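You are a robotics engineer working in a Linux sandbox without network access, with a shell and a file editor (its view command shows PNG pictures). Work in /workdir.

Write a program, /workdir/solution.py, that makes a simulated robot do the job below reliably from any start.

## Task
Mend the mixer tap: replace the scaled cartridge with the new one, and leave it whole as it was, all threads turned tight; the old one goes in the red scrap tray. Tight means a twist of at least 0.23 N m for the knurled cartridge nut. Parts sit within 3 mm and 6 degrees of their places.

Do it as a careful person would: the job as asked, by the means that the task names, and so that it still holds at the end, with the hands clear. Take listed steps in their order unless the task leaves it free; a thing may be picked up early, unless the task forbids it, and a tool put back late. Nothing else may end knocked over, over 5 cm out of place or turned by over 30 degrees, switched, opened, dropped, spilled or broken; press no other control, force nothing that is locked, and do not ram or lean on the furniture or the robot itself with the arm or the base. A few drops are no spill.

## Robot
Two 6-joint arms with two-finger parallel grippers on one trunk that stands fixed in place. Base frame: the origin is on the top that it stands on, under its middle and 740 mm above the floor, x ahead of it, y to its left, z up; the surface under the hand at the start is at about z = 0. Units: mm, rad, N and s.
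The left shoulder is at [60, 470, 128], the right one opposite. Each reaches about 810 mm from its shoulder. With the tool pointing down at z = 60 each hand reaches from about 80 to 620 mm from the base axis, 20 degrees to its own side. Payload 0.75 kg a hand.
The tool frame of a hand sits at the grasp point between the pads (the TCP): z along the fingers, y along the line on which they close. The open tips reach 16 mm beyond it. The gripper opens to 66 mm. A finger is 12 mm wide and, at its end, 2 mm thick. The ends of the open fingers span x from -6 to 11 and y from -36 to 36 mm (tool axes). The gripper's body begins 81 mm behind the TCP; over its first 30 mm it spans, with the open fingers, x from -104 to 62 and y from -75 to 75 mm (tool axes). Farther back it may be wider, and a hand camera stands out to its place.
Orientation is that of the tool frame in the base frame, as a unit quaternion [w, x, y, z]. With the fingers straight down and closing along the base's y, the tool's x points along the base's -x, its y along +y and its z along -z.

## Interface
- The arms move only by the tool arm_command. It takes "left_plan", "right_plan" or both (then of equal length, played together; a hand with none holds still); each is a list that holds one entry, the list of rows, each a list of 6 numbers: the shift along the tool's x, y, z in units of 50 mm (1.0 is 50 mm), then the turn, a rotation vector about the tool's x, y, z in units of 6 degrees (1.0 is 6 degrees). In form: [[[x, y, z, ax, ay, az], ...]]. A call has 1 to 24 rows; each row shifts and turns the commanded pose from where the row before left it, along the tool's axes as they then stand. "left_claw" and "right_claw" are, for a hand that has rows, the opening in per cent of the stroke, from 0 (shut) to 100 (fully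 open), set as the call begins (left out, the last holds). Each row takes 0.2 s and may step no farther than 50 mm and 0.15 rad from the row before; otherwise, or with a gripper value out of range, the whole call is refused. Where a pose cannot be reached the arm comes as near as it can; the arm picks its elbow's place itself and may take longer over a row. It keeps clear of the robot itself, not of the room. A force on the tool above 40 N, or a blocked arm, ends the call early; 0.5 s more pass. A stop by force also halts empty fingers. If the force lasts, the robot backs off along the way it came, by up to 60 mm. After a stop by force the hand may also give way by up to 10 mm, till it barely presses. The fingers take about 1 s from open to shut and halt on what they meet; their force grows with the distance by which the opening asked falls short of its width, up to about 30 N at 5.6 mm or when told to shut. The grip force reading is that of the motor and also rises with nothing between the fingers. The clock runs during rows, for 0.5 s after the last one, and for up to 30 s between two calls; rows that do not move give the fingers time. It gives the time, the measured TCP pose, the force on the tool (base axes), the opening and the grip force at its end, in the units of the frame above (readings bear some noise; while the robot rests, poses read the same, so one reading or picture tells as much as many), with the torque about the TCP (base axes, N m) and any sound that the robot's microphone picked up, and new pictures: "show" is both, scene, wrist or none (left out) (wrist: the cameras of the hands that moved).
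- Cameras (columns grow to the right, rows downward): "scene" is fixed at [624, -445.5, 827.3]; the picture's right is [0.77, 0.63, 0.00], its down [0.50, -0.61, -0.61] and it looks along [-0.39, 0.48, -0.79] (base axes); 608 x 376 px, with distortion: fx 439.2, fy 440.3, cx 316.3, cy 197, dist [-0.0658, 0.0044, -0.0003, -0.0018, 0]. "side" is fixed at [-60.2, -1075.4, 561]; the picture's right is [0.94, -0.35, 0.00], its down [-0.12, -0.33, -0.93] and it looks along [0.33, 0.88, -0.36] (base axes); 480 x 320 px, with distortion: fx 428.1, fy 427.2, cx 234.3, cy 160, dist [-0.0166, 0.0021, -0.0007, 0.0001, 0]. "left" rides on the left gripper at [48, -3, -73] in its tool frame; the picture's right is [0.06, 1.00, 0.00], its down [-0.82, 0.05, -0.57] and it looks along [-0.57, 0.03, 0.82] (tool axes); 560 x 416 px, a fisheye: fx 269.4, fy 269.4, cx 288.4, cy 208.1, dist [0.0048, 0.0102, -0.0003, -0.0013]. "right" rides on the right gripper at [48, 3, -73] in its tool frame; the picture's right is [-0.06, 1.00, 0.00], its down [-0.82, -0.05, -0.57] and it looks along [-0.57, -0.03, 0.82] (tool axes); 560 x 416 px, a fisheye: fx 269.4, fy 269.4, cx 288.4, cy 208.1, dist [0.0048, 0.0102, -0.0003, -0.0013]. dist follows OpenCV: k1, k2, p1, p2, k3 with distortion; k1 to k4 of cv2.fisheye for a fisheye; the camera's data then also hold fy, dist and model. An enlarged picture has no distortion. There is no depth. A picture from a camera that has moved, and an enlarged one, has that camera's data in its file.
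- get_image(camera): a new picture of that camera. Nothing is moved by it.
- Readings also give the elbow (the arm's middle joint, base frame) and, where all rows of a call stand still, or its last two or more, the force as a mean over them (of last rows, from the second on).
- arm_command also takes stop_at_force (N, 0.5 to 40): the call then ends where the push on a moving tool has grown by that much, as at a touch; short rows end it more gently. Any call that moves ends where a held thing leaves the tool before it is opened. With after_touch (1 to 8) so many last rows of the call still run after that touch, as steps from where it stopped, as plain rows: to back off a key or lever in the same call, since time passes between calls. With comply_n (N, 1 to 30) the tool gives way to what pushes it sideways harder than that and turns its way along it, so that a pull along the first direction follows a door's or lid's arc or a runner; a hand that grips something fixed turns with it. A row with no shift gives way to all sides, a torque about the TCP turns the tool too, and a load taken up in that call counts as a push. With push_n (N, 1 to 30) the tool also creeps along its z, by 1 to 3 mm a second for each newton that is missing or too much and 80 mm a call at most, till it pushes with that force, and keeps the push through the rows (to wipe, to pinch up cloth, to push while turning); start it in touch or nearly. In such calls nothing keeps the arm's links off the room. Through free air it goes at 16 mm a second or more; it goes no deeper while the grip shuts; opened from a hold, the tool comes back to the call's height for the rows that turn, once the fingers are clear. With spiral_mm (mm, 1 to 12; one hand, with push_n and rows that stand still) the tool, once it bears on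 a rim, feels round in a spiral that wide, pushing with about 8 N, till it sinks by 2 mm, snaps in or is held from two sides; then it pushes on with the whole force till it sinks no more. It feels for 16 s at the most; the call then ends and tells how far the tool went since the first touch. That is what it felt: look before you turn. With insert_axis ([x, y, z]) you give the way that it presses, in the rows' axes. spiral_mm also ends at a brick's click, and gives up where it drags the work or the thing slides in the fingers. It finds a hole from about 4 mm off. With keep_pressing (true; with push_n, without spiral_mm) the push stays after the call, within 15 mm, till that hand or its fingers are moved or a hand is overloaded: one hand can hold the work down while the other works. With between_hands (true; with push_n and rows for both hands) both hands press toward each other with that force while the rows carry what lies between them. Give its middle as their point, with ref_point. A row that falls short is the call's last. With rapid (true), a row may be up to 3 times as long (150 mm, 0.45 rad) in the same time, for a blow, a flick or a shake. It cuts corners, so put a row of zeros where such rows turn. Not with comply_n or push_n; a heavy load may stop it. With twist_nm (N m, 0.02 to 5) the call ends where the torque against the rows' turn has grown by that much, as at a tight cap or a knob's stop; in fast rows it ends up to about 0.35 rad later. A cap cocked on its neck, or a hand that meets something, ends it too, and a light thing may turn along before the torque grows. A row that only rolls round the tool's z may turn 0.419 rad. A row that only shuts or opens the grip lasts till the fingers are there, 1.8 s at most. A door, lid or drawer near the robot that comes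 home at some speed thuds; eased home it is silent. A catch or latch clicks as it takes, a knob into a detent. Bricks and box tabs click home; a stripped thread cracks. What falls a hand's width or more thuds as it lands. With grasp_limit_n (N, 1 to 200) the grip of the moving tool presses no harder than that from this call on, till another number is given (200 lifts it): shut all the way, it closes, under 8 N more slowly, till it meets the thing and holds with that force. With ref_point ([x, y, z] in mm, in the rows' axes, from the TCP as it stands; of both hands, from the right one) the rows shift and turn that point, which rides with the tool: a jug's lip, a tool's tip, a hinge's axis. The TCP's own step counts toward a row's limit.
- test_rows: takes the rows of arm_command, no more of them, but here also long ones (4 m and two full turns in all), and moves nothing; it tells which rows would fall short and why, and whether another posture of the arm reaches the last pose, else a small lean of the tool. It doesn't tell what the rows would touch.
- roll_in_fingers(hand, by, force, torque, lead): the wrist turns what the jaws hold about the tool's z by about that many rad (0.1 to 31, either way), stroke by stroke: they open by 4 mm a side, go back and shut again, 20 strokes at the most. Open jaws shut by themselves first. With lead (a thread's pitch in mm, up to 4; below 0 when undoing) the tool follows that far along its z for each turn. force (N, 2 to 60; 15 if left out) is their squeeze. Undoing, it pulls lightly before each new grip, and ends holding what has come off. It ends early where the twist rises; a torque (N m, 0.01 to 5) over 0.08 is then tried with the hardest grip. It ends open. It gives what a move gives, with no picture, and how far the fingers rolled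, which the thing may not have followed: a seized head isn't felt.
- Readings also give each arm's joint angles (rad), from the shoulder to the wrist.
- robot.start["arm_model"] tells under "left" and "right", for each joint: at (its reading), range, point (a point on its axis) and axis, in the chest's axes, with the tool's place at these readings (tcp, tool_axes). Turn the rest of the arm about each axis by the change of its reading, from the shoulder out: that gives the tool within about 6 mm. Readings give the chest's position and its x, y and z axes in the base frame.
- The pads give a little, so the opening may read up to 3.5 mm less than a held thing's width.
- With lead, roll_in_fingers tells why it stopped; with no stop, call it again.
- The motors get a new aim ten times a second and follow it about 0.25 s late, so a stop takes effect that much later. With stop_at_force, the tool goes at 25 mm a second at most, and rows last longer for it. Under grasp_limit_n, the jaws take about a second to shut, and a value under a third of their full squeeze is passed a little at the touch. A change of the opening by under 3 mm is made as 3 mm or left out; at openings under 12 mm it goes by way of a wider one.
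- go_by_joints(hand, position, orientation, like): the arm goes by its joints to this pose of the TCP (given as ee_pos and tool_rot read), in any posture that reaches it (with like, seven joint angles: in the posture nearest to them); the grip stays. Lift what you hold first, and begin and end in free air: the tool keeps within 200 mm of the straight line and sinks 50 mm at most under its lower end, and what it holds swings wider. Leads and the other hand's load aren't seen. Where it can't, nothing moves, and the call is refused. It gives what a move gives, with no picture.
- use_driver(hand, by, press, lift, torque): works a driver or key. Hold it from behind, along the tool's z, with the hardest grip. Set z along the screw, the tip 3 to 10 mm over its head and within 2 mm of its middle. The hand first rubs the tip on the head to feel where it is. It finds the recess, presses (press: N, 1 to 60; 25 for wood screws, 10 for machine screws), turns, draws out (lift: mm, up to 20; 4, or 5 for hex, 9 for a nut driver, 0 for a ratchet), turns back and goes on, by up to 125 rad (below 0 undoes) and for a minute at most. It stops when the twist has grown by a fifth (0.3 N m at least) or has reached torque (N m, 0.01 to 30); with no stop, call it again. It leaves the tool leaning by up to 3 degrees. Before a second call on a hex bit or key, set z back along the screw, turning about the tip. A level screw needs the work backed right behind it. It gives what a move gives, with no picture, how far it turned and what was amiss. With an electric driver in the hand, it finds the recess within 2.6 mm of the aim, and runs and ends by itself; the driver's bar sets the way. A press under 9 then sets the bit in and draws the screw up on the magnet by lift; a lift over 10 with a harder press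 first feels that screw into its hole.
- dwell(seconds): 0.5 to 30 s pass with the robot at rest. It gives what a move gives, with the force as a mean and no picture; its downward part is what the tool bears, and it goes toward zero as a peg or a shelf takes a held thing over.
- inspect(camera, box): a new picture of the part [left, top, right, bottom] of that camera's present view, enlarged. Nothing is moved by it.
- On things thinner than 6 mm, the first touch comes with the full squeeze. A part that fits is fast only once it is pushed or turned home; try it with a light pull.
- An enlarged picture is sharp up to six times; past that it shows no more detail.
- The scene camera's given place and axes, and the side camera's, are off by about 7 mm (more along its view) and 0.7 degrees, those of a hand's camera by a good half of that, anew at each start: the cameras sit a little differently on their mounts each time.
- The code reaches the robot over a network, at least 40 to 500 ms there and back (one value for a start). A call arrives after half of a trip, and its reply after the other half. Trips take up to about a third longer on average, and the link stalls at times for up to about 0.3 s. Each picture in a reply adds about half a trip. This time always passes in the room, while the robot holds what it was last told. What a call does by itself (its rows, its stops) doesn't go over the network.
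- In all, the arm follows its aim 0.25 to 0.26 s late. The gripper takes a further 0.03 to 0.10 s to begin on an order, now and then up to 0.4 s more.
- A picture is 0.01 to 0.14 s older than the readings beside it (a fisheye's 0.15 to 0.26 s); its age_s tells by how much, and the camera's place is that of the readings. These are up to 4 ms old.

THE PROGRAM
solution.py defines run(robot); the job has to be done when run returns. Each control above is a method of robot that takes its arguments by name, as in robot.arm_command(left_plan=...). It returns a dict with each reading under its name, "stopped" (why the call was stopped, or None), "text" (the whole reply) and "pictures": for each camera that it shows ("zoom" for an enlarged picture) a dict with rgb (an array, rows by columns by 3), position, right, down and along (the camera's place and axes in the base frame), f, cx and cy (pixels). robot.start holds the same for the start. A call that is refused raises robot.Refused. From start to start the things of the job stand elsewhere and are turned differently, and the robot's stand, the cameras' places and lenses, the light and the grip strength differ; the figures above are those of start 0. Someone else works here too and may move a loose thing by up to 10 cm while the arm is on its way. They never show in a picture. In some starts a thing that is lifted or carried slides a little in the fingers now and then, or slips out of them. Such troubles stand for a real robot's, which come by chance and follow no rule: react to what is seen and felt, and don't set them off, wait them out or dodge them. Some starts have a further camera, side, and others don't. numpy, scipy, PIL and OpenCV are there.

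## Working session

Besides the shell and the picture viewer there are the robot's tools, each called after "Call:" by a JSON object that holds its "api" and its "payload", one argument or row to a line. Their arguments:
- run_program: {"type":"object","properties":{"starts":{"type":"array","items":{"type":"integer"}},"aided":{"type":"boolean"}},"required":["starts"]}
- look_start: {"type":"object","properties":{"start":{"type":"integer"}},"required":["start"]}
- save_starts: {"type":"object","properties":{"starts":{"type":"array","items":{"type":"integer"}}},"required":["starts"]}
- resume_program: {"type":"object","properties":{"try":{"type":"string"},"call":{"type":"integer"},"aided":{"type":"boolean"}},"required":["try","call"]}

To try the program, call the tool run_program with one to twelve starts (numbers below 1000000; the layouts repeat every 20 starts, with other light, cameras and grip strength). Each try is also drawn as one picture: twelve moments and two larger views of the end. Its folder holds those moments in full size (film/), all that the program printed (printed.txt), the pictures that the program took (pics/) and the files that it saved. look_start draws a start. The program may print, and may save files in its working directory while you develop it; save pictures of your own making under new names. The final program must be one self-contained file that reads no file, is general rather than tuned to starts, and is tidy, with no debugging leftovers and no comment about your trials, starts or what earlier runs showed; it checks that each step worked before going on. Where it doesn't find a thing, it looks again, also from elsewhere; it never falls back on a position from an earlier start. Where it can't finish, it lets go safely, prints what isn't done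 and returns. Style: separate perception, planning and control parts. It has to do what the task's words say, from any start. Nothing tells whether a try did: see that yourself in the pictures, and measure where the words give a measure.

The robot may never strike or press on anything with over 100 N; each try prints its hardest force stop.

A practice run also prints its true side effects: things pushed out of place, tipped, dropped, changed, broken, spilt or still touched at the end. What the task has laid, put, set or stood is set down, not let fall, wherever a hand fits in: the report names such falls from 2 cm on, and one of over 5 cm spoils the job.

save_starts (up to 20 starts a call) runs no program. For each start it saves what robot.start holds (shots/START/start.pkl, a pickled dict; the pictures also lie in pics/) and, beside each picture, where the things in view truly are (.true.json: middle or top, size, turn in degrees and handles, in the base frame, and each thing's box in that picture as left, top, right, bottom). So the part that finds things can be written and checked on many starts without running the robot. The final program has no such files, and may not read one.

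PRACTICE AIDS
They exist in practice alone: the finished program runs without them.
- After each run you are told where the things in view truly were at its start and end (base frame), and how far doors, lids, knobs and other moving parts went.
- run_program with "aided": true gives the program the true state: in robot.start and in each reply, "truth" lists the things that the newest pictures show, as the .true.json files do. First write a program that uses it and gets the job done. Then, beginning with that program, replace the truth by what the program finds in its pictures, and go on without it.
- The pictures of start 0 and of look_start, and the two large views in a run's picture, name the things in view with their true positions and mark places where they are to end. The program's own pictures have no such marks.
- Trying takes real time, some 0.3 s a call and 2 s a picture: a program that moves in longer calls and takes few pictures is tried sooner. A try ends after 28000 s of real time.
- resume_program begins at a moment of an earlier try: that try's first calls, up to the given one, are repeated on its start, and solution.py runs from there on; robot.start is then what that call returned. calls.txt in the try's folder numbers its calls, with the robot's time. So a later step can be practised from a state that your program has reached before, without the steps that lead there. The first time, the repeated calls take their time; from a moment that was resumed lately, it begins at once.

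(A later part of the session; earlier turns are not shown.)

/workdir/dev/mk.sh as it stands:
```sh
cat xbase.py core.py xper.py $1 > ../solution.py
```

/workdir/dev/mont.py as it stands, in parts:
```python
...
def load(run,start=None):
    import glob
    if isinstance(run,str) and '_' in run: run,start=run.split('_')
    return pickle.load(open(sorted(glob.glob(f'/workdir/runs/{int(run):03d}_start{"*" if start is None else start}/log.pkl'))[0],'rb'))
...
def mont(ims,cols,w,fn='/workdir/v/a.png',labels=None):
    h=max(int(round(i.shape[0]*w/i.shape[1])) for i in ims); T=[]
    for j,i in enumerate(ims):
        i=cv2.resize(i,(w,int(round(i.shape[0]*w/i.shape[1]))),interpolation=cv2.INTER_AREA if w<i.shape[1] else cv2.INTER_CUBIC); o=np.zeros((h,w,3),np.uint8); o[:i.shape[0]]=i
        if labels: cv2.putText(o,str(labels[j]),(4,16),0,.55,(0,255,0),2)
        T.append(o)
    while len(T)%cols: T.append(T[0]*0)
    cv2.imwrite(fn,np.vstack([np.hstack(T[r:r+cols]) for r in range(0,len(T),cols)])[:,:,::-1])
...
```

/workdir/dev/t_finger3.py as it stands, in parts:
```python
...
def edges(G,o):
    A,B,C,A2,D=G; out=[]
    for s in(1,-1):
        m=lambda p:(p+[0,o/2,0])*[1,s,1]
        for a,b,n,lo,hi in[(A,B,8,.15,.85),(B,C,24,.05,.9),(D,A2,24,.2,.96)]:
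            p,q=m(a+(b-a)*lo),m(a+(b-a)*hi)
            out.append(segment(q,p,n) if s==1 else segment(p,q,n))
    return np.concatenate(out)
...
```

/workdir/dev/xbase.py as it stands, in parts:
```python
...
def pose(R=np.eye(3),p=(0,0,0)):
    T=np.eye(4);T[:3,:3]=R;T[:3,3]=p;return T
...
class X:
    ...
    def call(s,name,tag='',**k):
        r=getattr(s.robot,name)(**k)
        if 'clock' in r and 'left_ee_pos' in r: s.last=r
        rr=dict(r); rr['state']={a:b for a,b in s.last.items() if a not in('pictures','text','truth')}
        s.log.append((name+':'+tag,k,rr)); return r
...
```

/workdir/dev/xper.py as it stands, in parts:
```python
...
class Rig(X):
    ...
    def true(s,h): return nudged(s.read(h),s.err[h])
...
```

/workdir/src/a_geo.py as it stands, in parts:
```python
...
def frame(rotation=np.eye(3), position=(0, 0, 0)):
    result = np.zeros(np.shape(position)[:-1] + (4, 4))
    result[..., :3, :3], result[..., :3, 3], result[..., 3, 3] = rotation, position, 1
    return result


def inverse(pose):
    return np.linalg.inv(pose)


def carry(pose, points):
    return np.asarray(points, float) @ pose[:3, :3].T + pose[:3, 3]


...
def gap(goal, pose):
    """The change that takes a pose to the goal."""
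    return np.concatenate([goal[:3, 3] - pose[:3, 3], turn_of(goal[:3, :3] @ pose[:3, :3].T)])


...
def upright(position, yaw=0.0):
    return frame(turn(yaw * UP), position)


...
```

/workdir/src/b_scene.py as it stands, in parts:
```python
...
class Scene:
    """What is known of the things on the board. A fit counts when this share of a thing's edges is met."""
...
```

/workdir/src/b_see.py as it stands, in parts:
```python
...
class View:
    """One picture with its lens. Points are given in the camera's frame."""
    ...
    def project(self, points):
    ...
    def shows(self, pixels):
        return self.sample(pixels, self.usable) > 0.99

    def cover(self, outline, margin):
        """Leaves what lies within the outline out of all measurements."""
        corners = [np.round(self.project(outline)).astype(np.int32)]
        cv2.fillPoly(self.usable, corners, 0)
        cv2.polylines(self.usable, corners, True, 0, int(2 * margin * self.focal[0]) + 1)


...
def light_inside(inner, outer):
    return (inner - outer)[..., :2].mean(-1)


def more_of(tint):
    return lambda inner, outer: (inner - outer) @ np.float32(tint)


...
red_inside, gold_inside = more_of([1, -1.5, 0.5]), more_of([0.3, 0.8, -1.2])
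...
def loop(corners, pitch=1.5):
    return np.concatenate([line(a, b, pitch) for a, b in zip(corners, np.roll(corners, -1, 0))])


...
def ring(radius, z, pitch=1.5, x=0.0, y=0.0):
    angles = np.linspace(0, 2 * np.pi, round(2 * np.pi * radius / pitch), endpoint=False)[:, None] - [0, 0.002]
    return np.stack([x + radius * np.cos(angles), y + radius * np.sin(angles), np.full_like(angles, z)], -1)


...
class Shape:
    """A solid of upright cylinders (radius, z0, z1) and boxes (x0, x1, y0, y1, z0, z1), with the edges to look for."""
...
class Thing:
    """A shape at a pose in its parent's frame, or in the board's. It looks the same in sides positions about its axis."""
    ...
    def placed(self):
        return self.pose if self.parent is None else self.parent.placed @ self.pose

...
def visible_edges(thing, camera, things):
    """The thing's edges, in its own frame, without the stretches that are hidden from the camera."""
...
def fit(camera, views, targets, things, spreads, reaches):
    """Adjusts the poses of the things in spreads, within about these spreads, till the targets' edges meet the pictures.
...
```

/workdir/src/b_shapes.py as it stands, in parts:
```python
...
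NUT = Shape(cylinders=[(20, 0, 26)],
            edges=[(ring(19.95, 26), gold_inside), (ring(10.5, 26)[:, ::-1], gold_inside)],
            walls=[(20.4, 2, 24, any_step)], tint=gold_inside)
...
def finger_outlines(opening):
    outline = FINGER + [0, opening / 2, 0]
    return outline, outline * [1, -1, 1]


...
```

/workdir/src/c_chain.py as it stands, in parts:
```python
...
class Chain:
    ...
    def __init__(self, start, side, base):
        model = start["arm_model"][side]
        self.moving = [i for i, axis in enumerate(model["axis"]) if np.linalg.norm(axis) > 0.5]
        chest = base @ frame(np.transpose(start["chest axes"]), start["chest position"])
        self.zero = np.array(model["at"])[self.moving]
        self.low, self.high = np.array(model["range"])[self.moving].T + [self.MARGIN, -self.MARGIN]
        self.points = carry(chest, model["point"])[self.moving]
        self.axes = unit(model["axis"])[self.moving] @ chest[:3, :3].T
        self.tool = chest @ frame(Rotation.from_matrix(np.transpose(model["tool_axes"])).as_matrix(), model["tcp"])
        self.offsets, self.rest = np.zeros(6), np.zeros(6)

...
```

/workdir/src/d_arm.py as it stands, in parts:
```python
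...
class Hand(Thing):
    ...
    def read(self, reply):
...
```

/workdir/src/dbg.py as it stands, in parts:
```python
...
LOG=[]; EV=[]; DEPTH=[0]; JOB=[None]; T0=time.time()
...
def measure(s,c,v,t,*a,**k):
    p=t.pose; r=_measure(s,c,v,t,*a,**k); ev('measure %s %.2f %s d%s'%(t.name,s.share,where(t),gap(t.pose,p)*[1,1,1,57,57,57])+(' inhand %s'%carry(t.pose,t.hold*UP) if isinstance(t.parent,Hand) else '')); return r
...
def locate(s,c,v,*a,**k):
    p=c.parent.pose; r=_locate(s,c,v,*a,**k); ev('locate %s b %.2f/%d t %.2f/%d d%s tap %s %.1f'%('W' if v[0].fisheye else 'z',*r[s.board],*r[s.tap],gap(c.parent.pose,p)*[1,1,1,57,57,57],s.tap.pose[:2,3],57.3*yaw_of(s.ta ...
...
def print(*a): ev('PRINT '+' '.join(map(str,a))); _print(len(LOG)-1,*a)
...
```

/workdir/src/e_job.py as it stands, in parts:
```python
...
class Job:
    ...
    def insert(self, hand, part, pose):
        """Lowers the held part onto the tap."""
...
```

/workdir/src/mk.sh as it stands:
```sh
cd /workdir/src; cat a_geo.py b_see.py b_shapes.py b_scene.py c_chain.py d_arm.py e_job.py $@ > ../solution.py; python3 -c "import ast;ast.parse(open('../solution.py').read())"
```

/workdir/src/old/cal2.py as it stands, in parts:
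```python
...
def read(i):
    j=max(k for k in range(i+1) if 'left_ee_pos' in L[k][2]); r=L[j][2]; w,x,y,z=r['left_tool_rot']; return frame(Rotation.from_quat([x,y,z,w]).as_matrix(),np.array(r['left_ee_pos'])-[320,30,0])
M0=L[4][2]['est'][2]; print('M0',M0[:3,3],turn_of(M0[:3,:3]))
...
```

View /workdir/runs/022_start16/film.png

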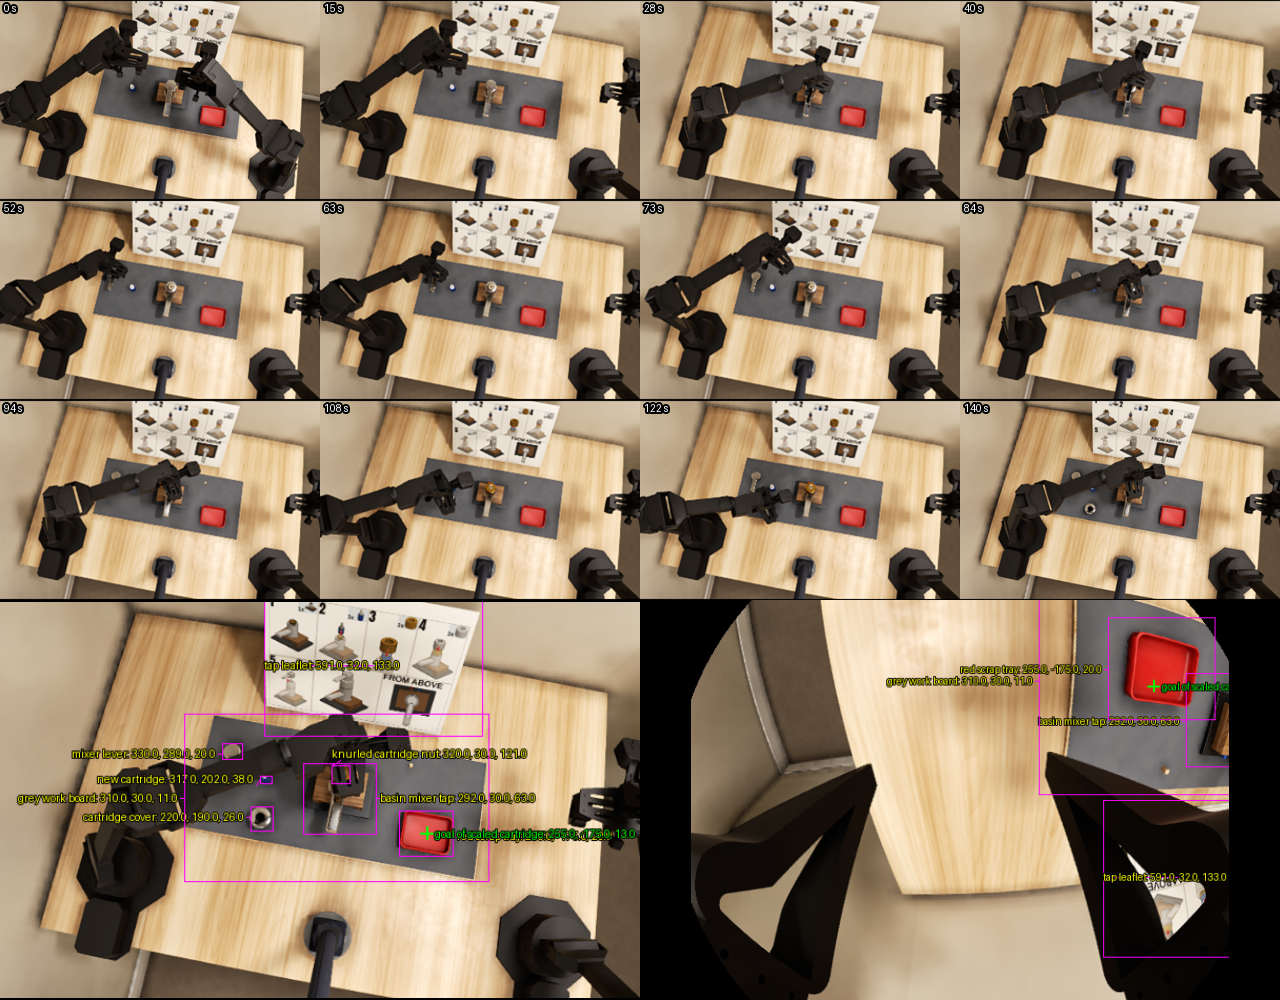

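```bash
cd /workdir/src; cat > t_lib.py <<'E'
import sys,pickle,json,time,glob; sys.path.insert(0,'../dev')
exec(''.join(open('/workdir/src/'+f).read() for f in('a_geo.py','b_see.py','b_shapes.py','b_scene.py')))
from mont import mont
np.set_printoptions(precision=2,suppress=True,linewidth=200)
def overlay(pic,camera,targets,things,scale=1,gamma=.8,view=None):
    v=view or View(pic); im=cv2.resize(np.clip(255*(pic['rgb']/255)**gamma,0,255).astype(np.uint8),None,fx=scale,fy=scale,interpolation=cv2.INTER_CUBIC)
    for t in targets:
        for e,_ in visible_edges(t,camera,things):
            uv=v.project(carry(inverse(camera.placed)@t.placed,e[:,0]))
            for u in uv[v.shows(uv)]: cv2.circle(im,tuple(np.round(((u+.5)*scale-.5)*8).astype(int).tolist()),9,(0,255,0),-1,cv2.LINE_AA,3)
    return im
def start(s):
    S=pickle.load(open(f'../shots/{s}/start.pkl','rb')); T={}
    for c in S['pictures']:
        for t in json.load(open(f'../shots/{s}/pics/000_{c}.true.json'))['things']: T[t['name']]=t
    return S,T
def rpose(r,h): w,x,y,z=r[h+'_tool_rot']; return frame(Rotation.from_quat([x,y,z,w]).as_matrix(),r[h+'_ee_pos'])
class Run:
    def __init__(s,name):
        a,b=(name.split('_')+['*'])[:2]; s.dir=sorted(glob.glob(f'/workdir/runs/{int(a):03d}_start{b}'))[0]
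        s.LOG,s.EV=pickle.load(open(s.dir+'/log.pkl','rb'))
    def pic(s,i):
        c,p=list(s.LOG[i][2]['pictures'].items())[0]; return s.LOG[i][1].get('camera',c),dict(p,rgb=cv2.imdecode(p['rgb'],1))
    def state(s,i,after=True):
        """scene + camera as known after (or before) the work on picture i"""
        if after:
            j=i
            while j+1<len(s.LOG) and s.LOG[j+1][0]=='inspect' and s.LOG[j][0]=='get_image': j+=1
            E=[e for e in s.EV if e[0]==j and e[1].strip().startswith(('measure','locate'))]; S=E[-1][2] if E else s.LOG[i][3]
        else: S=s.LOG[i][3]
        sc=Scene(); N={t.name:t for t in vars(sc).values() if isinstance(t,Thing)}; cams={}
        for h in('left','right'):
            H=N[h+' hand']=Thing(h+' hand',Shape(),S[h+' hand'][0]); H.opening=S[h+' hand'][2]; cams[h]=Thing('camera',Shape(),S[h+' hand'][1],H)
        sc.things=[N[n] for n in S if not n.endswith('hand')]
        for t in sc.things: t.pose,t.parent=S[t.name][0],N.get(S[t.name][1])
        sc.N=N
        return sc,cams[s.LOG[i][1]['camera']]
    def view(s,i,cam):
        v=View(s.pic(i)[1])
        for o in finger_outlines(cam.parent.opening): v.cover(carry(inverse(cam.pose),loop(o,3)[:,0]),0.012)
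        return v
    def show(s,i,w=600,raw=False):
        sc,cam=s.state(i); p=s.pic(i)[1]
        return overlay(p,cam,[] if raw else sc.things,sc.things,w/p['rgb'].shape[1],view=s.view(i,cam))
    def truth(s,i):
        return {t['name']:t for t in s.LOG[i][2].get('truth',[])}
E
cat > sh.py <<'E'
from t_lib import *
R=Run(sys.argv[1]); I=sys.argv[2].split(','); cols=int(sys.argv[3]); w=int(sys.argv[4])
if I==['z']: I=[str(i) for i,l in enumerate(R.LOG) if l[0]=='inspect']
mont([R.show(int(i.strip('r')),w,'r' in i) for i in I],cols,w,labels=I)
E
python3 sh.py 22 87,91,90,91r 2 640
```

```text
(no output)
```

View /workdir/v/a.png

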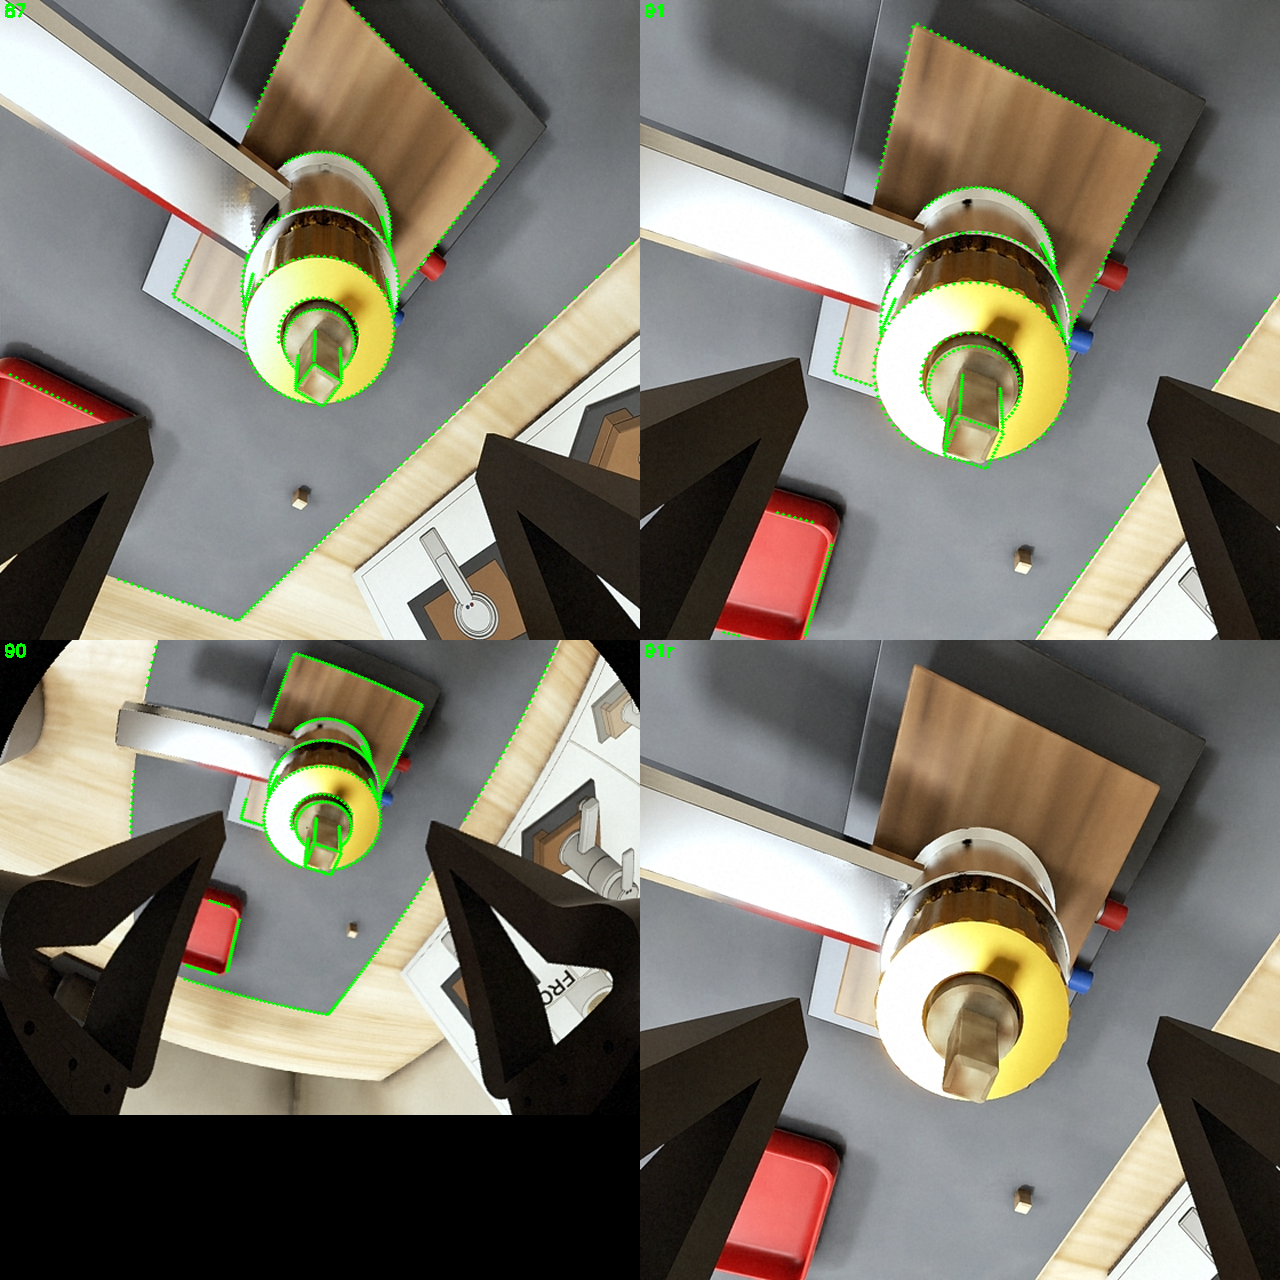

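```bash
cd /workdir/src; cat > t4.py <<'E'
from t_lib import *
R=Run('22')
print(R.LOG[87][2].get('truth'))
for name,test in (('gold',gold_inside),('any',any_step),('light',light_inside),('max',lambda a,b:np.maximum(gold_inside(a,b),light_inside(a,b))),('sum',more_of([.7,.7,-.6]))):
    NUT.edges[:]=[(e,test) for e,_ in NUT.edges]
    for i in (86,90):
        sc,cam=R.state(i,False); sc.nut.pose=upright([0,0,108]); V=[R.view(i,cam),R.view(i+1,cam)]
        sc.locate(cam,V); sc.measure(cam,V,sc.nut,[1,1,2,.02,.02,0]); print(name,i,'%.2f'%sc.share,sc.nut.placed[:3,3],sc.tap.pose[:3,3])
E
python3 t4.py
```

```text
[{'name': 'new cartridge', 'centre': [317.0, 202.0, 38.0], 'size': [25.0, 25.0, 58.0], 'yaw': -78.0, 'tilt': 0, 'foot_top_z': [9.0, 67.0]}, {'name': 'cartridge cover', 'centre': [220.0, 190.0, 26.0], 'size': [48.0, 48.0, 34.0], 'yaw': -89.0, 'tilt': 0, 'foot_top_z': [9.0, 43.0]}, {'name': 'knurled cartridge nut', 'centre': [320.0, 30.0, 121.0], 'size': [41.0, 40.0, 26.0], 'yaw': -90.0, 'tilt': 0, 'foot_top_z': [108.0, 134.0]}, {'name': 'mixer lever', 'centre': [330.0, 289.0, 20.0], 'size': [40.0, 98.0, 22.0], 'yaw': -91.0, 'tilt': 0, 'foot_top_z': [9.0, 31.0]}, {'name': 'scaled cartridge', 'centre': [320.0, 30.0, 130.0], 'size': [25.0, 25.0, 58.0], 'yaw': -90.0, 'tilt': 0, 'foot_top_z': [101.0, 159.0]}, {'name': 'mixer scrap', 'top': [255.0, -175.0, 13.0], 'size': [104.0, 79.0], 'yaw': -90.0}, {'name': 'basin mixer tap', 'centre': [292.0, 30.0, 63.0], 'size': [150.0, 167.0, 108.0], 'yaw': -90.0, 'tilt': 0, 'foot_top_z': [9.0, 117.0]}, {'name': 'grey work board', 'centre': [310.0, 30.0, 11.0], 'size': [660.0, 280.0, 22.0], 'yaw': -90.0, 'tilt': 0, 'foot_top_z': [0.0, 22.0]}, {'name': 'red scrap tray', 'centre': [255.0, -175.0, 20.0], 'size': [110.0, 85.0, 22.0],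 'yaw': -90.0, 'tilt': 0, 'foot_top_z': [9.0, 31.0]}, {'name': 'tap leaflet', 'centre': [591.0, 32.0, 133.0], 'size': [420.0, 193.0, 265.0], 'yaw': -90.0, 'tilt': 0, 'foot_top_z': [0.0, 265.0]}]
gold 86 0.69 [ -0.9    1.08 109.83] [0.07 0.08 0.  ]
gold 90 0.52 [ -0.59   1.28 108.  ] [-0.59  1.28  0.  ]
any 86 0.97 [ -0.02   0.29 108.13] [0.07 0.08 0.  ]
any 90 0.87 [ -1.     1.48 108.21] [-0.59  1.28  0.  ]
light 86 0.97 [ -0.02   0.3  108.14] [0.07 0.08 0.  ]
light 90 0.86 [ -1.07   1.52 108.24] [-0.59  1.28  0.  ]
max 86 0.96 [ -0.04   0.31 108.13] [0.07 0.08 0.  ]
max 90 0.85 [ -1.11   1.6  108.29] [-0.59  1.28  0.  ]
sum 86 0.95 [ -0.04   0.32 108.19] [0.07 0.08 0.  ]
sum 90 0.85 [ -1.12   1.62 108.38] [-0.59  1.28  0.  ]
```

```bash
cd /workdir/src; python3 - <<'E'
s=open('b_shapes.py').read()
s=s.replace("edges=[(ring(19.95, 26), gold_inside), (ring(10.5, 26)[:, ::-1], gold_inside)],","edges=[(ring(19.95, 26), any_step), (ring(10.5, 26), any_step)],")
open('b_shapes.py','w').write(s)
E
sh mk.sh dbg.py
```

```text
(no output)
```

Call:
{"api": "run_program", "payload": {
  "starts": [16,0,11,13],
  "aided": true
}}

```text
start 16: the program ran to its end; ended at 169 s after 108 calls; force stops 0; side effects: none; picture: runs/023_start16/film.png
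truly, at the start (base frame, mm): new cartridge middle [317.0, 202.0, 38.0], turned -78.0 degrees; cartridge cover middle [320.0, 30.0, 124.0], turned -90.0 degrees; mixer lever middle [291.0, 30.0, 156.0], turned -90.0 degrees; mixer scrap top [255.0, -175.0, 13.0], turned -90.0 degrees; basin mixer tap middle [292.0, 30.0, 63.0], turned -90.0 degrees; red scrap tray middle [255.0, -175.0, 20.0], turned -90.0 degrees; grey work board middle [310.0, 30.0, 11.0], turned -90.0 degrees; tap leaflet middle [591.0, 32.0, 133.0], turned -90.0 degrees
truly, at the end (base frame, mm): new cartridge middle [317.0, 202.0, 38.0], turned -78.0 degrees; cartridge cover middle [220.0, 187.0, 26.0], turned -90.0 degrees; knurled cartridge nut middle [320.0, 30.0, 123.0], turned -116.0 degrees; mixer lever middle [331.0, 289.0, 20.0], turned -90.0 degrees; scaled cartridge middle [320.0, 30.0, 130.0], turned -90.0 degrees; mixer scrap top [255.0, -175.0, 13.0], turned -90.0 degrees; basin mixer tap middle [291.0, 30.0, 63.0], turned -90.0 degrees; grey work board middle [310.0, 30.0, 11.0], turned -90.0 degrees; red scrap tray middle [255.0, -175.0, 20.0], turned -90.0 degrees; tap leaflet middle [591.0, 32.0, 133.0], turned -90.0 degrees
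108 Not done: the nut is not to be seen on the tap
calls 109 pics 25 clock 168.0 real 152

start 0: the program ran to its end; ended at 31 s after 24 calls; force stops 0; side effects: mixer lever is still touched; picture: runs/023_start0/film.png
truly, at the start (base frame, mm): new cartridge middle [387.0, 181.0, 38.0], turned 24.0 degrees; cartridge cover middle [370.0, -20.0, 124.0], turned -90.0 degrees; mixer lever middle [341.0, -20.0, 156.0], turned -90.0 degrees; mixer scrap top [305.0, -225.0, 13.0], turned -90.0 degrees; red scrap tray middle [305.0, -225.0, 20.0], turned -90.0 degrees; basin mixer tap middle [342.0, -20.0, 63.0], turned -90.0 degrees; grey work board middle [360.0, -20.0, 11.0], turned -90.0 degrees; tap leaflet middle [639.0, -6.0, 133.0], turned -90.0 degrees
truly, at the end (base frame, mm): new cartridge middle [387.0, 181.0, 38.0], turned 24.0 degrees; cartridge cover middle [370.0, -20.0, 124.0], turned -90.0 degrees; mixer lever middle [341.0, -20.0, 156.0], turned -90.0 degrees; mixer scrap top [305.0, -225.0, 13.0], turned -90.0 degrees; basin mixer tap middle [341.0, -20.0, 63.0], turned -90.0 degrees; grey work board middle [360.0, -20.0, 11.0], turned -90.0 degrees; red scrap tray middle [305.0, -225.0, 20.0], turned -90.0 degrees; tap leaflet middle [639.0, -6.0, 133.0], turned -90.0 degrees
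24 Not done: the lever does not come free
calls 25 pics 8 clock 30.7 real 26

start 11: the program ran to its end; ended at 166 s after 71 calls; force stops 0; side effects: none; picture: runs/023_start11/film.png
truly, at the start (base frame, mm): new cartridge middle [207.0, 204.0, 38.0], turned -143.0 degrees; cartridge cover middle [220.0, -20.0, 124.0], turned -90.0 degrees; mixer lever middle [191.0, -20.0, 156.0], turned -90.0 degrees; mixer scrap top [155.0, -225.0, 13.0], turned -90.0 degrees; basin mixer tap middle [192.0, -20.0, 63.0], turned -90.0 degrees; grey work board middle [210.0, -20.0, 11.0], turned -90.0 degrees; red scrap tray middle [155.0, -225.0, 20.0], turned -90.0 degrees; tap leaflet middle [487.0, -27.0, 133.0], turned -87.0 degrees
truly, at the end (base frame, mm): new cartridge middle [207.0, 204.0, 38.0], turned -143.0 degrees; cartridge cover middle [220.0, -20.0, 124.0], turned -90.0 degrees; mixer lever middle [191.0, -20.0, 156.0], turned -90.0 degrees; mixer scrap top [155.0, -225.0, 13.0], turned -90.0 degrees; red scrap tray middle [155.0, -225.0, 20.0], turned -90.0 degrees; basin mixer tap middle [192.0, -20.0, 63.0], turned -90.0 degrees; grey work board middle [210.0, -20.0, 11.0], turned -90.0 degrees; tap leaflet middle [487.0, -27.0, 133.0], turned -87.0 degrees
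71 Not done: the lever is nowhere to be seen
calls 72 pics 43 clock 163.1 real 153

start 13: the program ran to its end; ended at 143 s after 60 calls; force stops 0; side effects: none; picture: runs/023_start13/film.png
truly, at the start (base frame, mm): new cartridge middle [410.0, 56.0, 38.0], turned 136.0 degrees; cartridge cover middle [320.0, 30.0, 124.0], turned -90.0 degrees; mixer lever middle [291.0, 30.0, 156.0], turned -90.0 degrees; mixer scrap top [255.0, -175.0, 13.0], turned -90.0 degrees; basin mixer tap middle [292.0, 30.0, 63.0], turned -90.0 degrees; red scrap tray middle [255.0, -175.0, 20.0], turned -90.0 degrees; grey work board middle [310.0, 30.0, 11.0], turned -90.0 degrees; tap leaflet middle [581.0, 38.0, 133.0], turned -90.0 degrees
truly, at the end (base frame, mm): new cartridge middle [410.0, 56.0, 38.0], turned 136.0 degrees; cartridge cover middle [320.0, 30.0, 124.0], turned -90.0 degrees; mixer lever middle [291.0, 30.0, 156.0], turned -90.0 degrees; mixer scrap top [255.0, -175.0, 13.0], turned -90.0 degrees; red scrap tray middle [255.0, -175.0, 20.0], turned -90.0 degrees; basin mixer tap middle [292.0, 30.0, 63.0], turned -90.0 degrees
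60 Not done: the left hand cannot reach its goal
calls 61 pics 35 clock 142.6 real 123
```

```bash
cd /workdir; echo 16; tail -n 28 runs/023_start16/trace.txt | cut -c1-200; echo 0; tail -n 14 runs/023_start0/trace.txt | cut -c1-200; echo 11;  head -n 28 runs/023_start11/trace.txt | cut -c1-200; echo 13;  head -n 34 runs/023_start13/trace.txt | cut -c1-200
```

```text
16
80   locate z b 1.00/19 t 0.00/0 d[-0.3  0.   0.  -0.   0.  -0.1] tap [-0.5  1.4] -0.0
80   measure cover 0.64 [-100.5  159.3    8.7] y-0 t0.5 d[-0.2  0.   0.   0.   0.   0. ]
80 unscrew()
82   travel(left hand,[ -0.5   1.4 200. ],66) miss [-1.3  0.5  0.5 -0.1 -0.4 -0. ] q [ 1.05  0.42  1.09 -0.05  1.44  0.04]
84   locate W b 1.00/226 t 0.91/422 d[ 1.  -0.6  0.5  0.2  0.1  0.2] tap [0.2 0.2] -0.0
84   measure nut 0.96 [  0.1   0.4 108.2] y-0 t0.4 d[-0.1  0.2  0.2  0.4  0.1  0. ]
85   travel(left hand,[  0.2   0.2 160. ]) miss [-1.5 -0.3 -1.6  0.3  0.2 -0.2] q [ 1.05  0.58  0.96 -0.05  1.61  0.04]
85   grip_nut(left hand,-0.2,3)
86     roll(-0.241,0.4) q6 -0.195 Tz 0.02 at [  1.3   0.  161.2]
88     locate W b 0.78/123 t 0.89/431 d[-1.7  1.   0.2 -0.1 -0.4  0.1] tap [-0.2  1. ] 0.1
88     measure nut 0.90 [ -0.5   1.3 108.4] y0 t0.4 d[-0.2  0.   0.2  0.   0.   0. ]
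94     creep [  0.5  -1.6 132.9] True: 2.4/29/0.3 1.7/24/0.5 0.8/19/0.5 1.6/16/0.9 1.4/12/1.2 1.0/5/1.6 0.6/1/1.4
95     set_fingers(0) -> 39.9 at [ -0.1  -1.2 132. ]
96   roll(0.4,0.05) q6 0.197 Tz -0.08 at [  0.6  -1.1 131.9]
97   set_fingers(54) -> 53.8 at [ -0.5  -1.8 130.3]
97   grip_nut(left hand,-2.7,0.5)
98     roll(-2.91,0.4) q6 -2.695 Tz 0.00 at [ -0.9  -2.  130.5]
100     locate W b 0.83/91 t 0.90/521 d[ 2.7 -0.  -0.8  0.6  0.6 -0.2] tap [1.  1.1] 0.1
100     measure nut 0.83 [  1.8   1.1 107.5] y0 t0.4 d[ 1.  -0.3 -0.8  0.   0.   0. ]
102     creep [  1.4   1.4 132. ] True: 3.4/-2/2.5 0.6/1/0.4 0.2/1/0.5
103     set_fingers(0) -> 39.9 at [  1.2   1.3 133.5]
104   roll(5.4,0.25) q6 2.697 Tz -0.05 at [  1.3   1.2 134.4]
105   set_fingers(54) -> 53.8 at [  1.1   1.2 134.6]
105   grip_nut(left hand,-2.7,0.5)
106     roll(-5.4,0.4) q6 -2.692 Tz 0.04 at [  0.9   1.4 137.1]
108     locate W b 0.77/108 t 0.66/390 d[-1.7 -0.3  0.   0.  -0.6 -0.1] tap [-1.   0.9] -0.0
108     measure nut 0.59 [ -0.2   0.9 107.5] y-0 t0.4 d[0. 0. 0. 0. 0. 0.]
108 PRINT Not done: the nut is not to be seen on the tap
0
4     recognise(camera,new cartridge) [  9. 198.  25.] True
4 move(lever)
4   pick(lever)
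4     approach(left hand,lever,[-0.4  0.2 23. ])
7       travel(left hand,[ -1.3   0.1 208. ],64) miss [-0.6 -1.2  5.1 -0.7 -0.6 -0.6] q [ 1.05  0.62  0.78 -0.13  1.44  0.6 ]
9       locate W b 0.91/105 t 0.52/126 d[ 1.4  0.1 -0.8 -0.1  0.2  0.3] tap [-0.3 -0.1] 0.1
9       measure lever 0.67 [  0.2  -0.1 145.1] y0 t0.3 d[ 0.5  0.   0.1 -0.2 -0.2  0.3]
12       creep [ -0.2   0.1 186.1] True: 1.7/16/1.0 1.1/2/1.1 1.0/3/1.0 0.4/-2/1.7
13       locate z b 1.00/26 t 0.83/93 d[-0.5 -0.3  0.1  0.1 -0.1 -0.1] tap [-0.3 -0.1] 0.1
13       measure lever 0.82 [ -0.1  -0.3 145. ] y0 t0.2 d[-0.2 -0.2 -0.1  0.1  0.1 -0.1]
20       creep [ -0.4  -0.1 168. ] True: 0.7/17/1.8 0.9/10/2.1 1.0/7/2.0 0.7/5/2.2 0.9/-0/2.2 1.0/-3/1.1 0.9/-4/0.7 0.6/-3/0.7
21     set_fingers(0) -> 39.2 at [ -0.3  -0.6 164.7]
24     creep [ -0.1  -0.3 185. ] False: 0.0/-40/0.0 0.1/-40/0.2 0.1/-40/0.0 0.3/-40/0.1
24 PRINT Not done: the lever does not come free
11
0 survey()
0   locate W b 0.99/173 t 0.90/231 d[ 0.3 -1.2  2.3  0.6 -1.1 -0.8] tap [0.7 0.1] 0.0
0   locate W b 0.99/173 t 0.90/232 d[-0.1 -0.   0.   0.  -0.   0. ] tap [0.7 0.1] 0.0
0   locate W b 0.99/143 t 0.83/193 d[ 5.2  3.  -0.2 -1.  -0.6 -0.1] tap [ 1.6 -0.8] -0.0
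0   locate W b 1.00/144 t 0.83/192 d[ 0.  -0.4 -0.2  0.  -0.   0. ] tap [ 1.6 -1.1] 0.0
0   find(scrap tray)
1     locate W b 1.00/174 t 0.89/229 d[-0.3 -0.5  0.2 -0.   0.1 -0. ] tap [ 0.7 -0.2] 0.0
2     measure scrap tray 0.71 [ -65.1 -204.5    9. ] y-0 t0.0 d[-2.1  0.5  0.   0.   0.  -0. ]
2     recognise(camera,scrap tray) [ -51. -177.   25.] True
2   find(new cartridge)
3     locate W b 1.00/174 t 0.87/224 d[-0.1  0.3 -0.2 -0.  -0.   0.1] tap [ 0.6 -0.2] 0.0
4     measure new cartridge 0.93 [-11.8 223.6   9. ] y39 t0.0 d[ 1.2 -0.4  0.   0.   0.  -6.9]
4     recognise(camera,new cartridge) [-15. 216.  25.] True
4 move(lever)
4   pick(lever)
4     approach(left hand,lever,[ 1.7 -0.9 22.8])
7       travel(left hand,[  2.3  -1.1 207.8],64) miss [ 0.5 -0.7  5.5 -1.3 -0.2 -0.1] q [ 1.29  0.55  0.87 -0.13  1.67  0.76]
9       locate W b 0.77/157 t 0.63/256 d[-1.2 -0.1 -1.1  0.  -0.1 -0.2] tap [ 0.3 -1. ] 0.9
9       measure lever 0.56 [  0.3  -1.  145. ] y1 t0.0 d[0. 0. 0. 0. 0. 0.]
10       creep [  2.3  -1.1 207.8] True: 1.9/-7/1.4 1.5/-0/0.9
10     find(lever)
11       locate W b 0.99/156 t 0.87/176 d[-0.9  3.1 -0.2 -0.5 -0.3 -0.1] tap [0.1 1.2] -0.1
12       measure lever 0.03 [-18.  -2.   9.] y34 t0.0 d[0. 0. 0. 0. 0. 0.]
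12       recognise(camera,lever) [-66. -48.  25.] False
13       measure lever 0.34 [132.   4.   9.] y115 t0.0 d[0. 0. 0. 0. 0. 0.]
13       recognise(camera,lever) [ 90. -66.  25.] False
14       measure lever 0.37 [ -43. -142.    9.] y0 t0.0 d[0. 0. 0. 0. 0. 0.]
14       recognise(camera,lever) [ -57. -138.   25.] False
13
0 survey()
0   locate W b 0.99/171 t 0.77/183 d[ 8.3 -9.6  2.   0.9  0.2  0.4] tap [0.5 0.2] 0.0
0   locate W b 0.99/171 t 0.77/182 d[-0.2  0.  -0.  -0.  -0.  -0. ] tap [0.4 0.2] 0.0
0   locate W b 0.95/204 t 0.75/181 d[ 4.8 -6.7  0.9  0.2  0.5 -0.8] tap [-0.1  0.5] -0.1
0   locate W b 0.95/204 t 0.75/181 d[-0.1  0.  -0.  -0.  -0.   0. ] tap [-0.1  0.5] -0.1
0   find(scrap tray)
1     locate W b 0.99/172 t 0.79/186 d[-0.2  0.3 -0.1 -0.  -0.   0. ] tap [0.3 0.3] -0.2
2     measure scrap tray 0.71 [ -64.3 -204.     9. ] y-0 t0.0 d[ 0.7  1.   0.   0.   0.  -0.1]
2     recognise(camera,scrap tray) [ -75. -171.   25.] True
2   find(new cartridge)
3     locate W b 0.99/172 t 0.79/187 d[ 0.5  0.4  0.2 -0.   0.   0.1] tap [0.4 0.2] -0.2
4     measure new cartridge 1.00 [90.4 26.3  9. ] y21 t0.0 d[ 0.4 -1.7  0.   0.   0.  -1.7]
4     recognise(camera,new cartridge) [84. 30. 25.] True
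4 move(lever)
4   pick(lever)
4     approach(left hand,lever,[ 1.7 -0.9 22.8])
7       travel(left hand,[  2.1  -0.7 207.8],64) miss [-0.5 -1.4  3.6 -0.4 -0.2 -0.5] q [ 1.07  0.49  0.95 -0.09  1.59  0.55]
9       locate W b 0.98/192 t 0.57/228 d[ 0.3  2.2 -0.9 -0.3  0.  -0.2] tap [0.8 2.5] -0.2
9       measure lever 0.60 [  0.8   2.5 145. ] y-0 t0.0 d[0. 0. 0. 0. 0. 0.]
12       creep [  2.1  -0.7 207.8] True: 3.7/-4/0.4 1.4/-2/0.6 0.3/-1/0.2 0.4/0/0.2
12     find(lever)
13       locate W b 0.99/148 t 0.91/185 d[-0.   1.4 -0.5 -0.3 -0.1 -0. ] tap [1.  2.4] -0.3
14       measure lever 0.08 [ -87. -165.    9.] y-149 t0.0 d[0. 0. 0. 0. 0. 0.]
14       recognise(camera,lever) [ -63. -135.   25.] False
15       measure lever 0.00 [13.  4.  9.] y11 t0.0 d[0. 0. 0. 0. 0. 0.]
15       recognise(camera,lever) [-57. -48.  25.] False
16       measure lever 0.45 [ 131. -100.    9.] y160 t0.0 d[0. 0. 0. 0. 0. 0.]
16       recognise(camera,lever) [ 93. -60.  25.] False
17       travel(left hand,[-70. 130. 200.]) miss [ 1.2  0.5 -4.8  0.7  0.4 -0.2] q [ 1.04  0.02  1.63 -0.02  1.48  0.42]
18       locate W b 1.00/163 t 0.74/166 d[ 1.8 -3.7  0.4  0.4 -0.   0.1] tap [ 0.6 -0.3] 0.0
19       measure lever 0.01 [41. 19.  9.] y177 t0.0 d[0. 0. 0. 0. 0. 0.]
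19       recognise(camera,lever) [ 3. 75. 25.] False
20       measure lever 0.04 [ 7. -4.  9.] y-46 t0.0 d[0. 0. 0. 0. 0. 0.]
20       recognise(camera,lever) [-63.  42.  25.] False
```

```bash
cd /workdir/src; cat > sh.py <<'E'
from t_lib import *
# usage: sh.py cols width run:i,i,ir run:i ...
cols=int(sys.argv[1]); w=int(sys.argv[2]); ims=[]; L=[]
for a in sys.argv[3:]:
    n,I=a.split(':'); R=Run(n); I=I.split(',')
    if I==['z']: I=[str(i) for i,l in enumerate(R.LOG) if l[0]=='inspect']
    ims+=[R.show(int(i.strip('r')),w,'r' in i) for i in I]; L+=[n+':'+i for i in I]
mont(ims,cols,w,labels=L)
E
python3 sh.py 3 520 23_16:108,107,88 23_11:9 23_13:9 23_0:9
```

```text
(no output)
```

View /workdir/v/a.png

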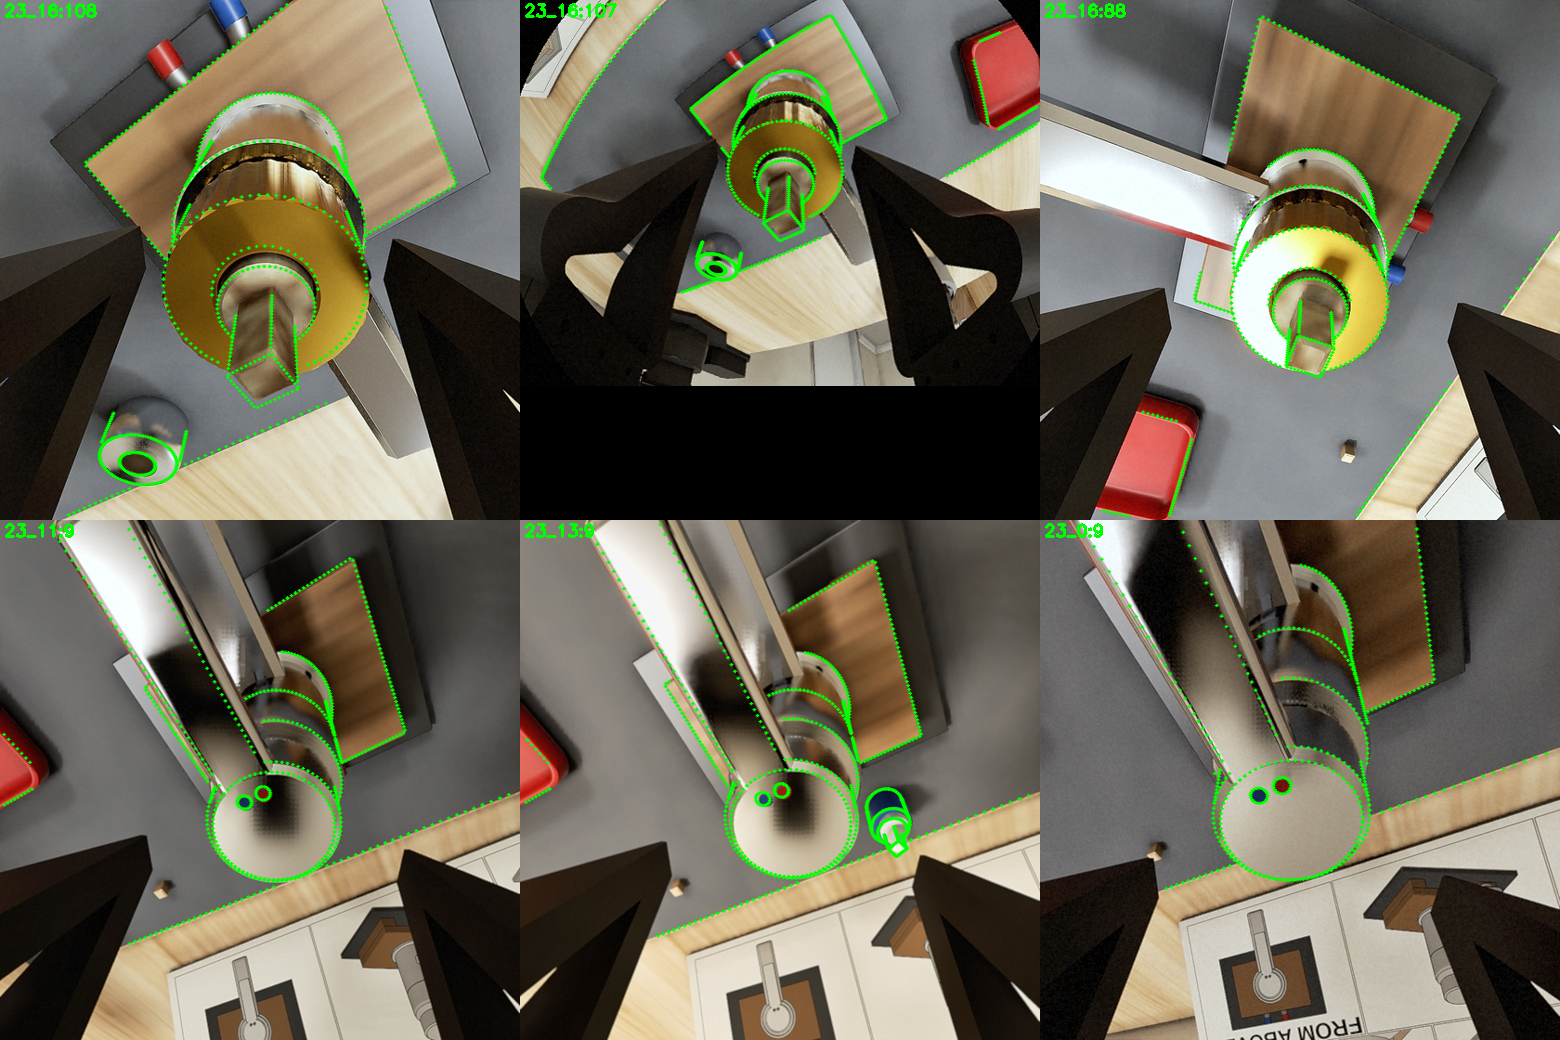

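```bash
cd /workdir/src; cat > t4.py <<'E'
from t_lib import *
for n,I in (('23_11',(7,8,9)),('23_13',(7,8,9)),('23_16',(86,87,88,106,107,108)),('23_0',(7,8,9))):
    R=Run(n)
    for i in I:
        l=R.LOG[i]; r=l[2]; p=list(r['pictures'].values())[0] if r.get('pictures') else {}
        print(n,i,l[0],r.get('clock'),r.get('left_ee_pos'),r.get('left_tool_rot'),p.get('position'),p.get('along'),p.get('age_s'),p.get('f'),p.get('cx'),p.get('cy'))
print(r.keys(),r['text'],{k:v for k,v in p.items() if k!='rgb'})
for n,i in (('23_11',8),('23_13',8),('23_16',107),('23_0',8),('23_16',87)):
    R=Run(n)
    for which in ((0,),(1,)):
        sc,cam=R.state(i,False); sc.tap.pose=np.eye(4); p0=cam.parent.pose; V=[R.view(i+k,cam) for k in which]
        f=fit(cam,V,[sc.board,sc.tap],sc.things,{cam.parent:np.repeat([3,.015],3)},[.04,.025,.014,.008,.004,.004])
        print(n,i,which,gap(cam.parent.pose,p0)*[1,1,1,57,57,57],[('%.2f/%d'%x) for x in f.values()])
E
python3 t4.py
```

```text
23_11 7 arm_command 13.5 [224.5, -16.8, 200.0] [0.066, 0.257, 0.964, 0.012] None None None None None None
23_11 8 get_image None None None [171.8   4.6 266.3] [ 0.62 -0.26 -0.74] 0.213 269.4 288.4 208.1
23_11 9 inspect None None None [171.8   4.5 266.3] [ 0.62 -0.26 -0.74] 0.23 437.5 319.9 420.4
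23_13 7 arm_command 16.6 [322.2, 28.5, 203.8] [0.068, 0.253, 0.965, -0.009] None None None None None None
23_13 8 get_image None None None [273.9  51.  266.2] [ 0.62 -0.29 -0.73] 0.241 269.4 288.4 208.1
23_13 9 inspect None None None [273.9  50.9 266.3] [ 0.62 -0.29 -0.73] 0.237 435.4 306.9 426.1
23_16 86 arm_command 137.0 [322.0, 27.8, 158.9] [0.009, 0.583, 0.812, 0.021] None None None None None None
23_16 87 get_image None None None [299.5  69.6 232.3] [ 0.25 -0.51 -0.82] 0.19 269.4 288.4 208.1
23_16 88 inspect None None None [299.5  69.6 232.3] [ 0.25 -0.51 -0.82] 0.205 442.2 296.5 411.9
23_16 106 arm_command 168.0 [320.3, 28.3, 135.1] [-0.018, 0.953, -0.302, 0.024] None None None None None None
23_16 107 get_image None None None [356.    1.5 209.6] [-0.44  0.32 -0.84] 0.207 269.4 288.4 208.1
23_16 108 inspect None None None [356.1   1.5 209.6] [-0.44  0.32 -0.84] 0.178 468.0 291.1 349.4
23_0 7 arm_command 15.2 [369.4, -19.0, 200.8] [0.152, 0.218, 0.962, -0.068] None None None None None None
23_0 8 get_image None None None [308.8  11.4 254.5] [ 0.72 -0.36 -0.59] 0.231 269.4 288.4 208.1
23_0 9 inspect None None None [308.9  11.3 254.5] [ 0.72 -0.36 -0.59] 0.204 416.7 251.8 462.9
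dict_keys(['stopped', 'text', '1.55 times; it has an f, cx and cy of its own', 'truth', 'pictures']) 1.55 times; it has an f, cx and cy of its own {'position': array([308.9,  11.3, 254.5]), 'right': array([ 0.39,  0.92, -0.08]), 'down': array([ 0.57, -0.17,  0.8 ]), 'along': array([ 0.72, -0.36, -0.59]), 'f': 416.7, 'cx': 251.8, 'cy': 462.9, 'age_s': 0.204}
23_11 8 (0,) [-1.77  2.55 -0.16 -0.18 -0.39 -0.09] ['0.99/151', '0.83/166']
23_11 8 (1,) [-1.61  0.74 -1.53  0.03 -0.16 -0.03] ['0.98/49', '0.86/172']
23_13 8 (0,) [-2.02  0.54 -0.82 -0.24 -0.45 -0.16] ['0.99/144', '0.87/174']
23_13 8 (1,) [-1.04 -1.02 -0.77 -0.09 -0.19  0.03] ['0.98/47', '0.86/173']
23_16 107 (0,) [-1.9  -1.25  0.39 -0.12 -0.71 -0.02] ['0.99/108', '0.85/257']
23_16 107 (1,) [-0.41 -0.97 -0.65 -0.14 -0.38 -0.22] ['1.00/31', '0.82/234']
23_0 8 (0,) [-0.32  1.2   0.61 -0.04  0.08  0.36] ['0.99/85', '0.74/87']
23_0 8 (1,) [ 0.98  0.7  -1.23 -0.26 -0.06 -0.09] ['1.00/30', '0.92/120']
23_16 87 (0,) [-0.43 -0.34  0.41  0.04 -0.04  0.17] ['1.00/125', '0.89/216']
23_16 87 (1,) [-0.29  0.92  0.43 -0.58  0.25 -0.21] ['1.00/34', '0.82/199']
```

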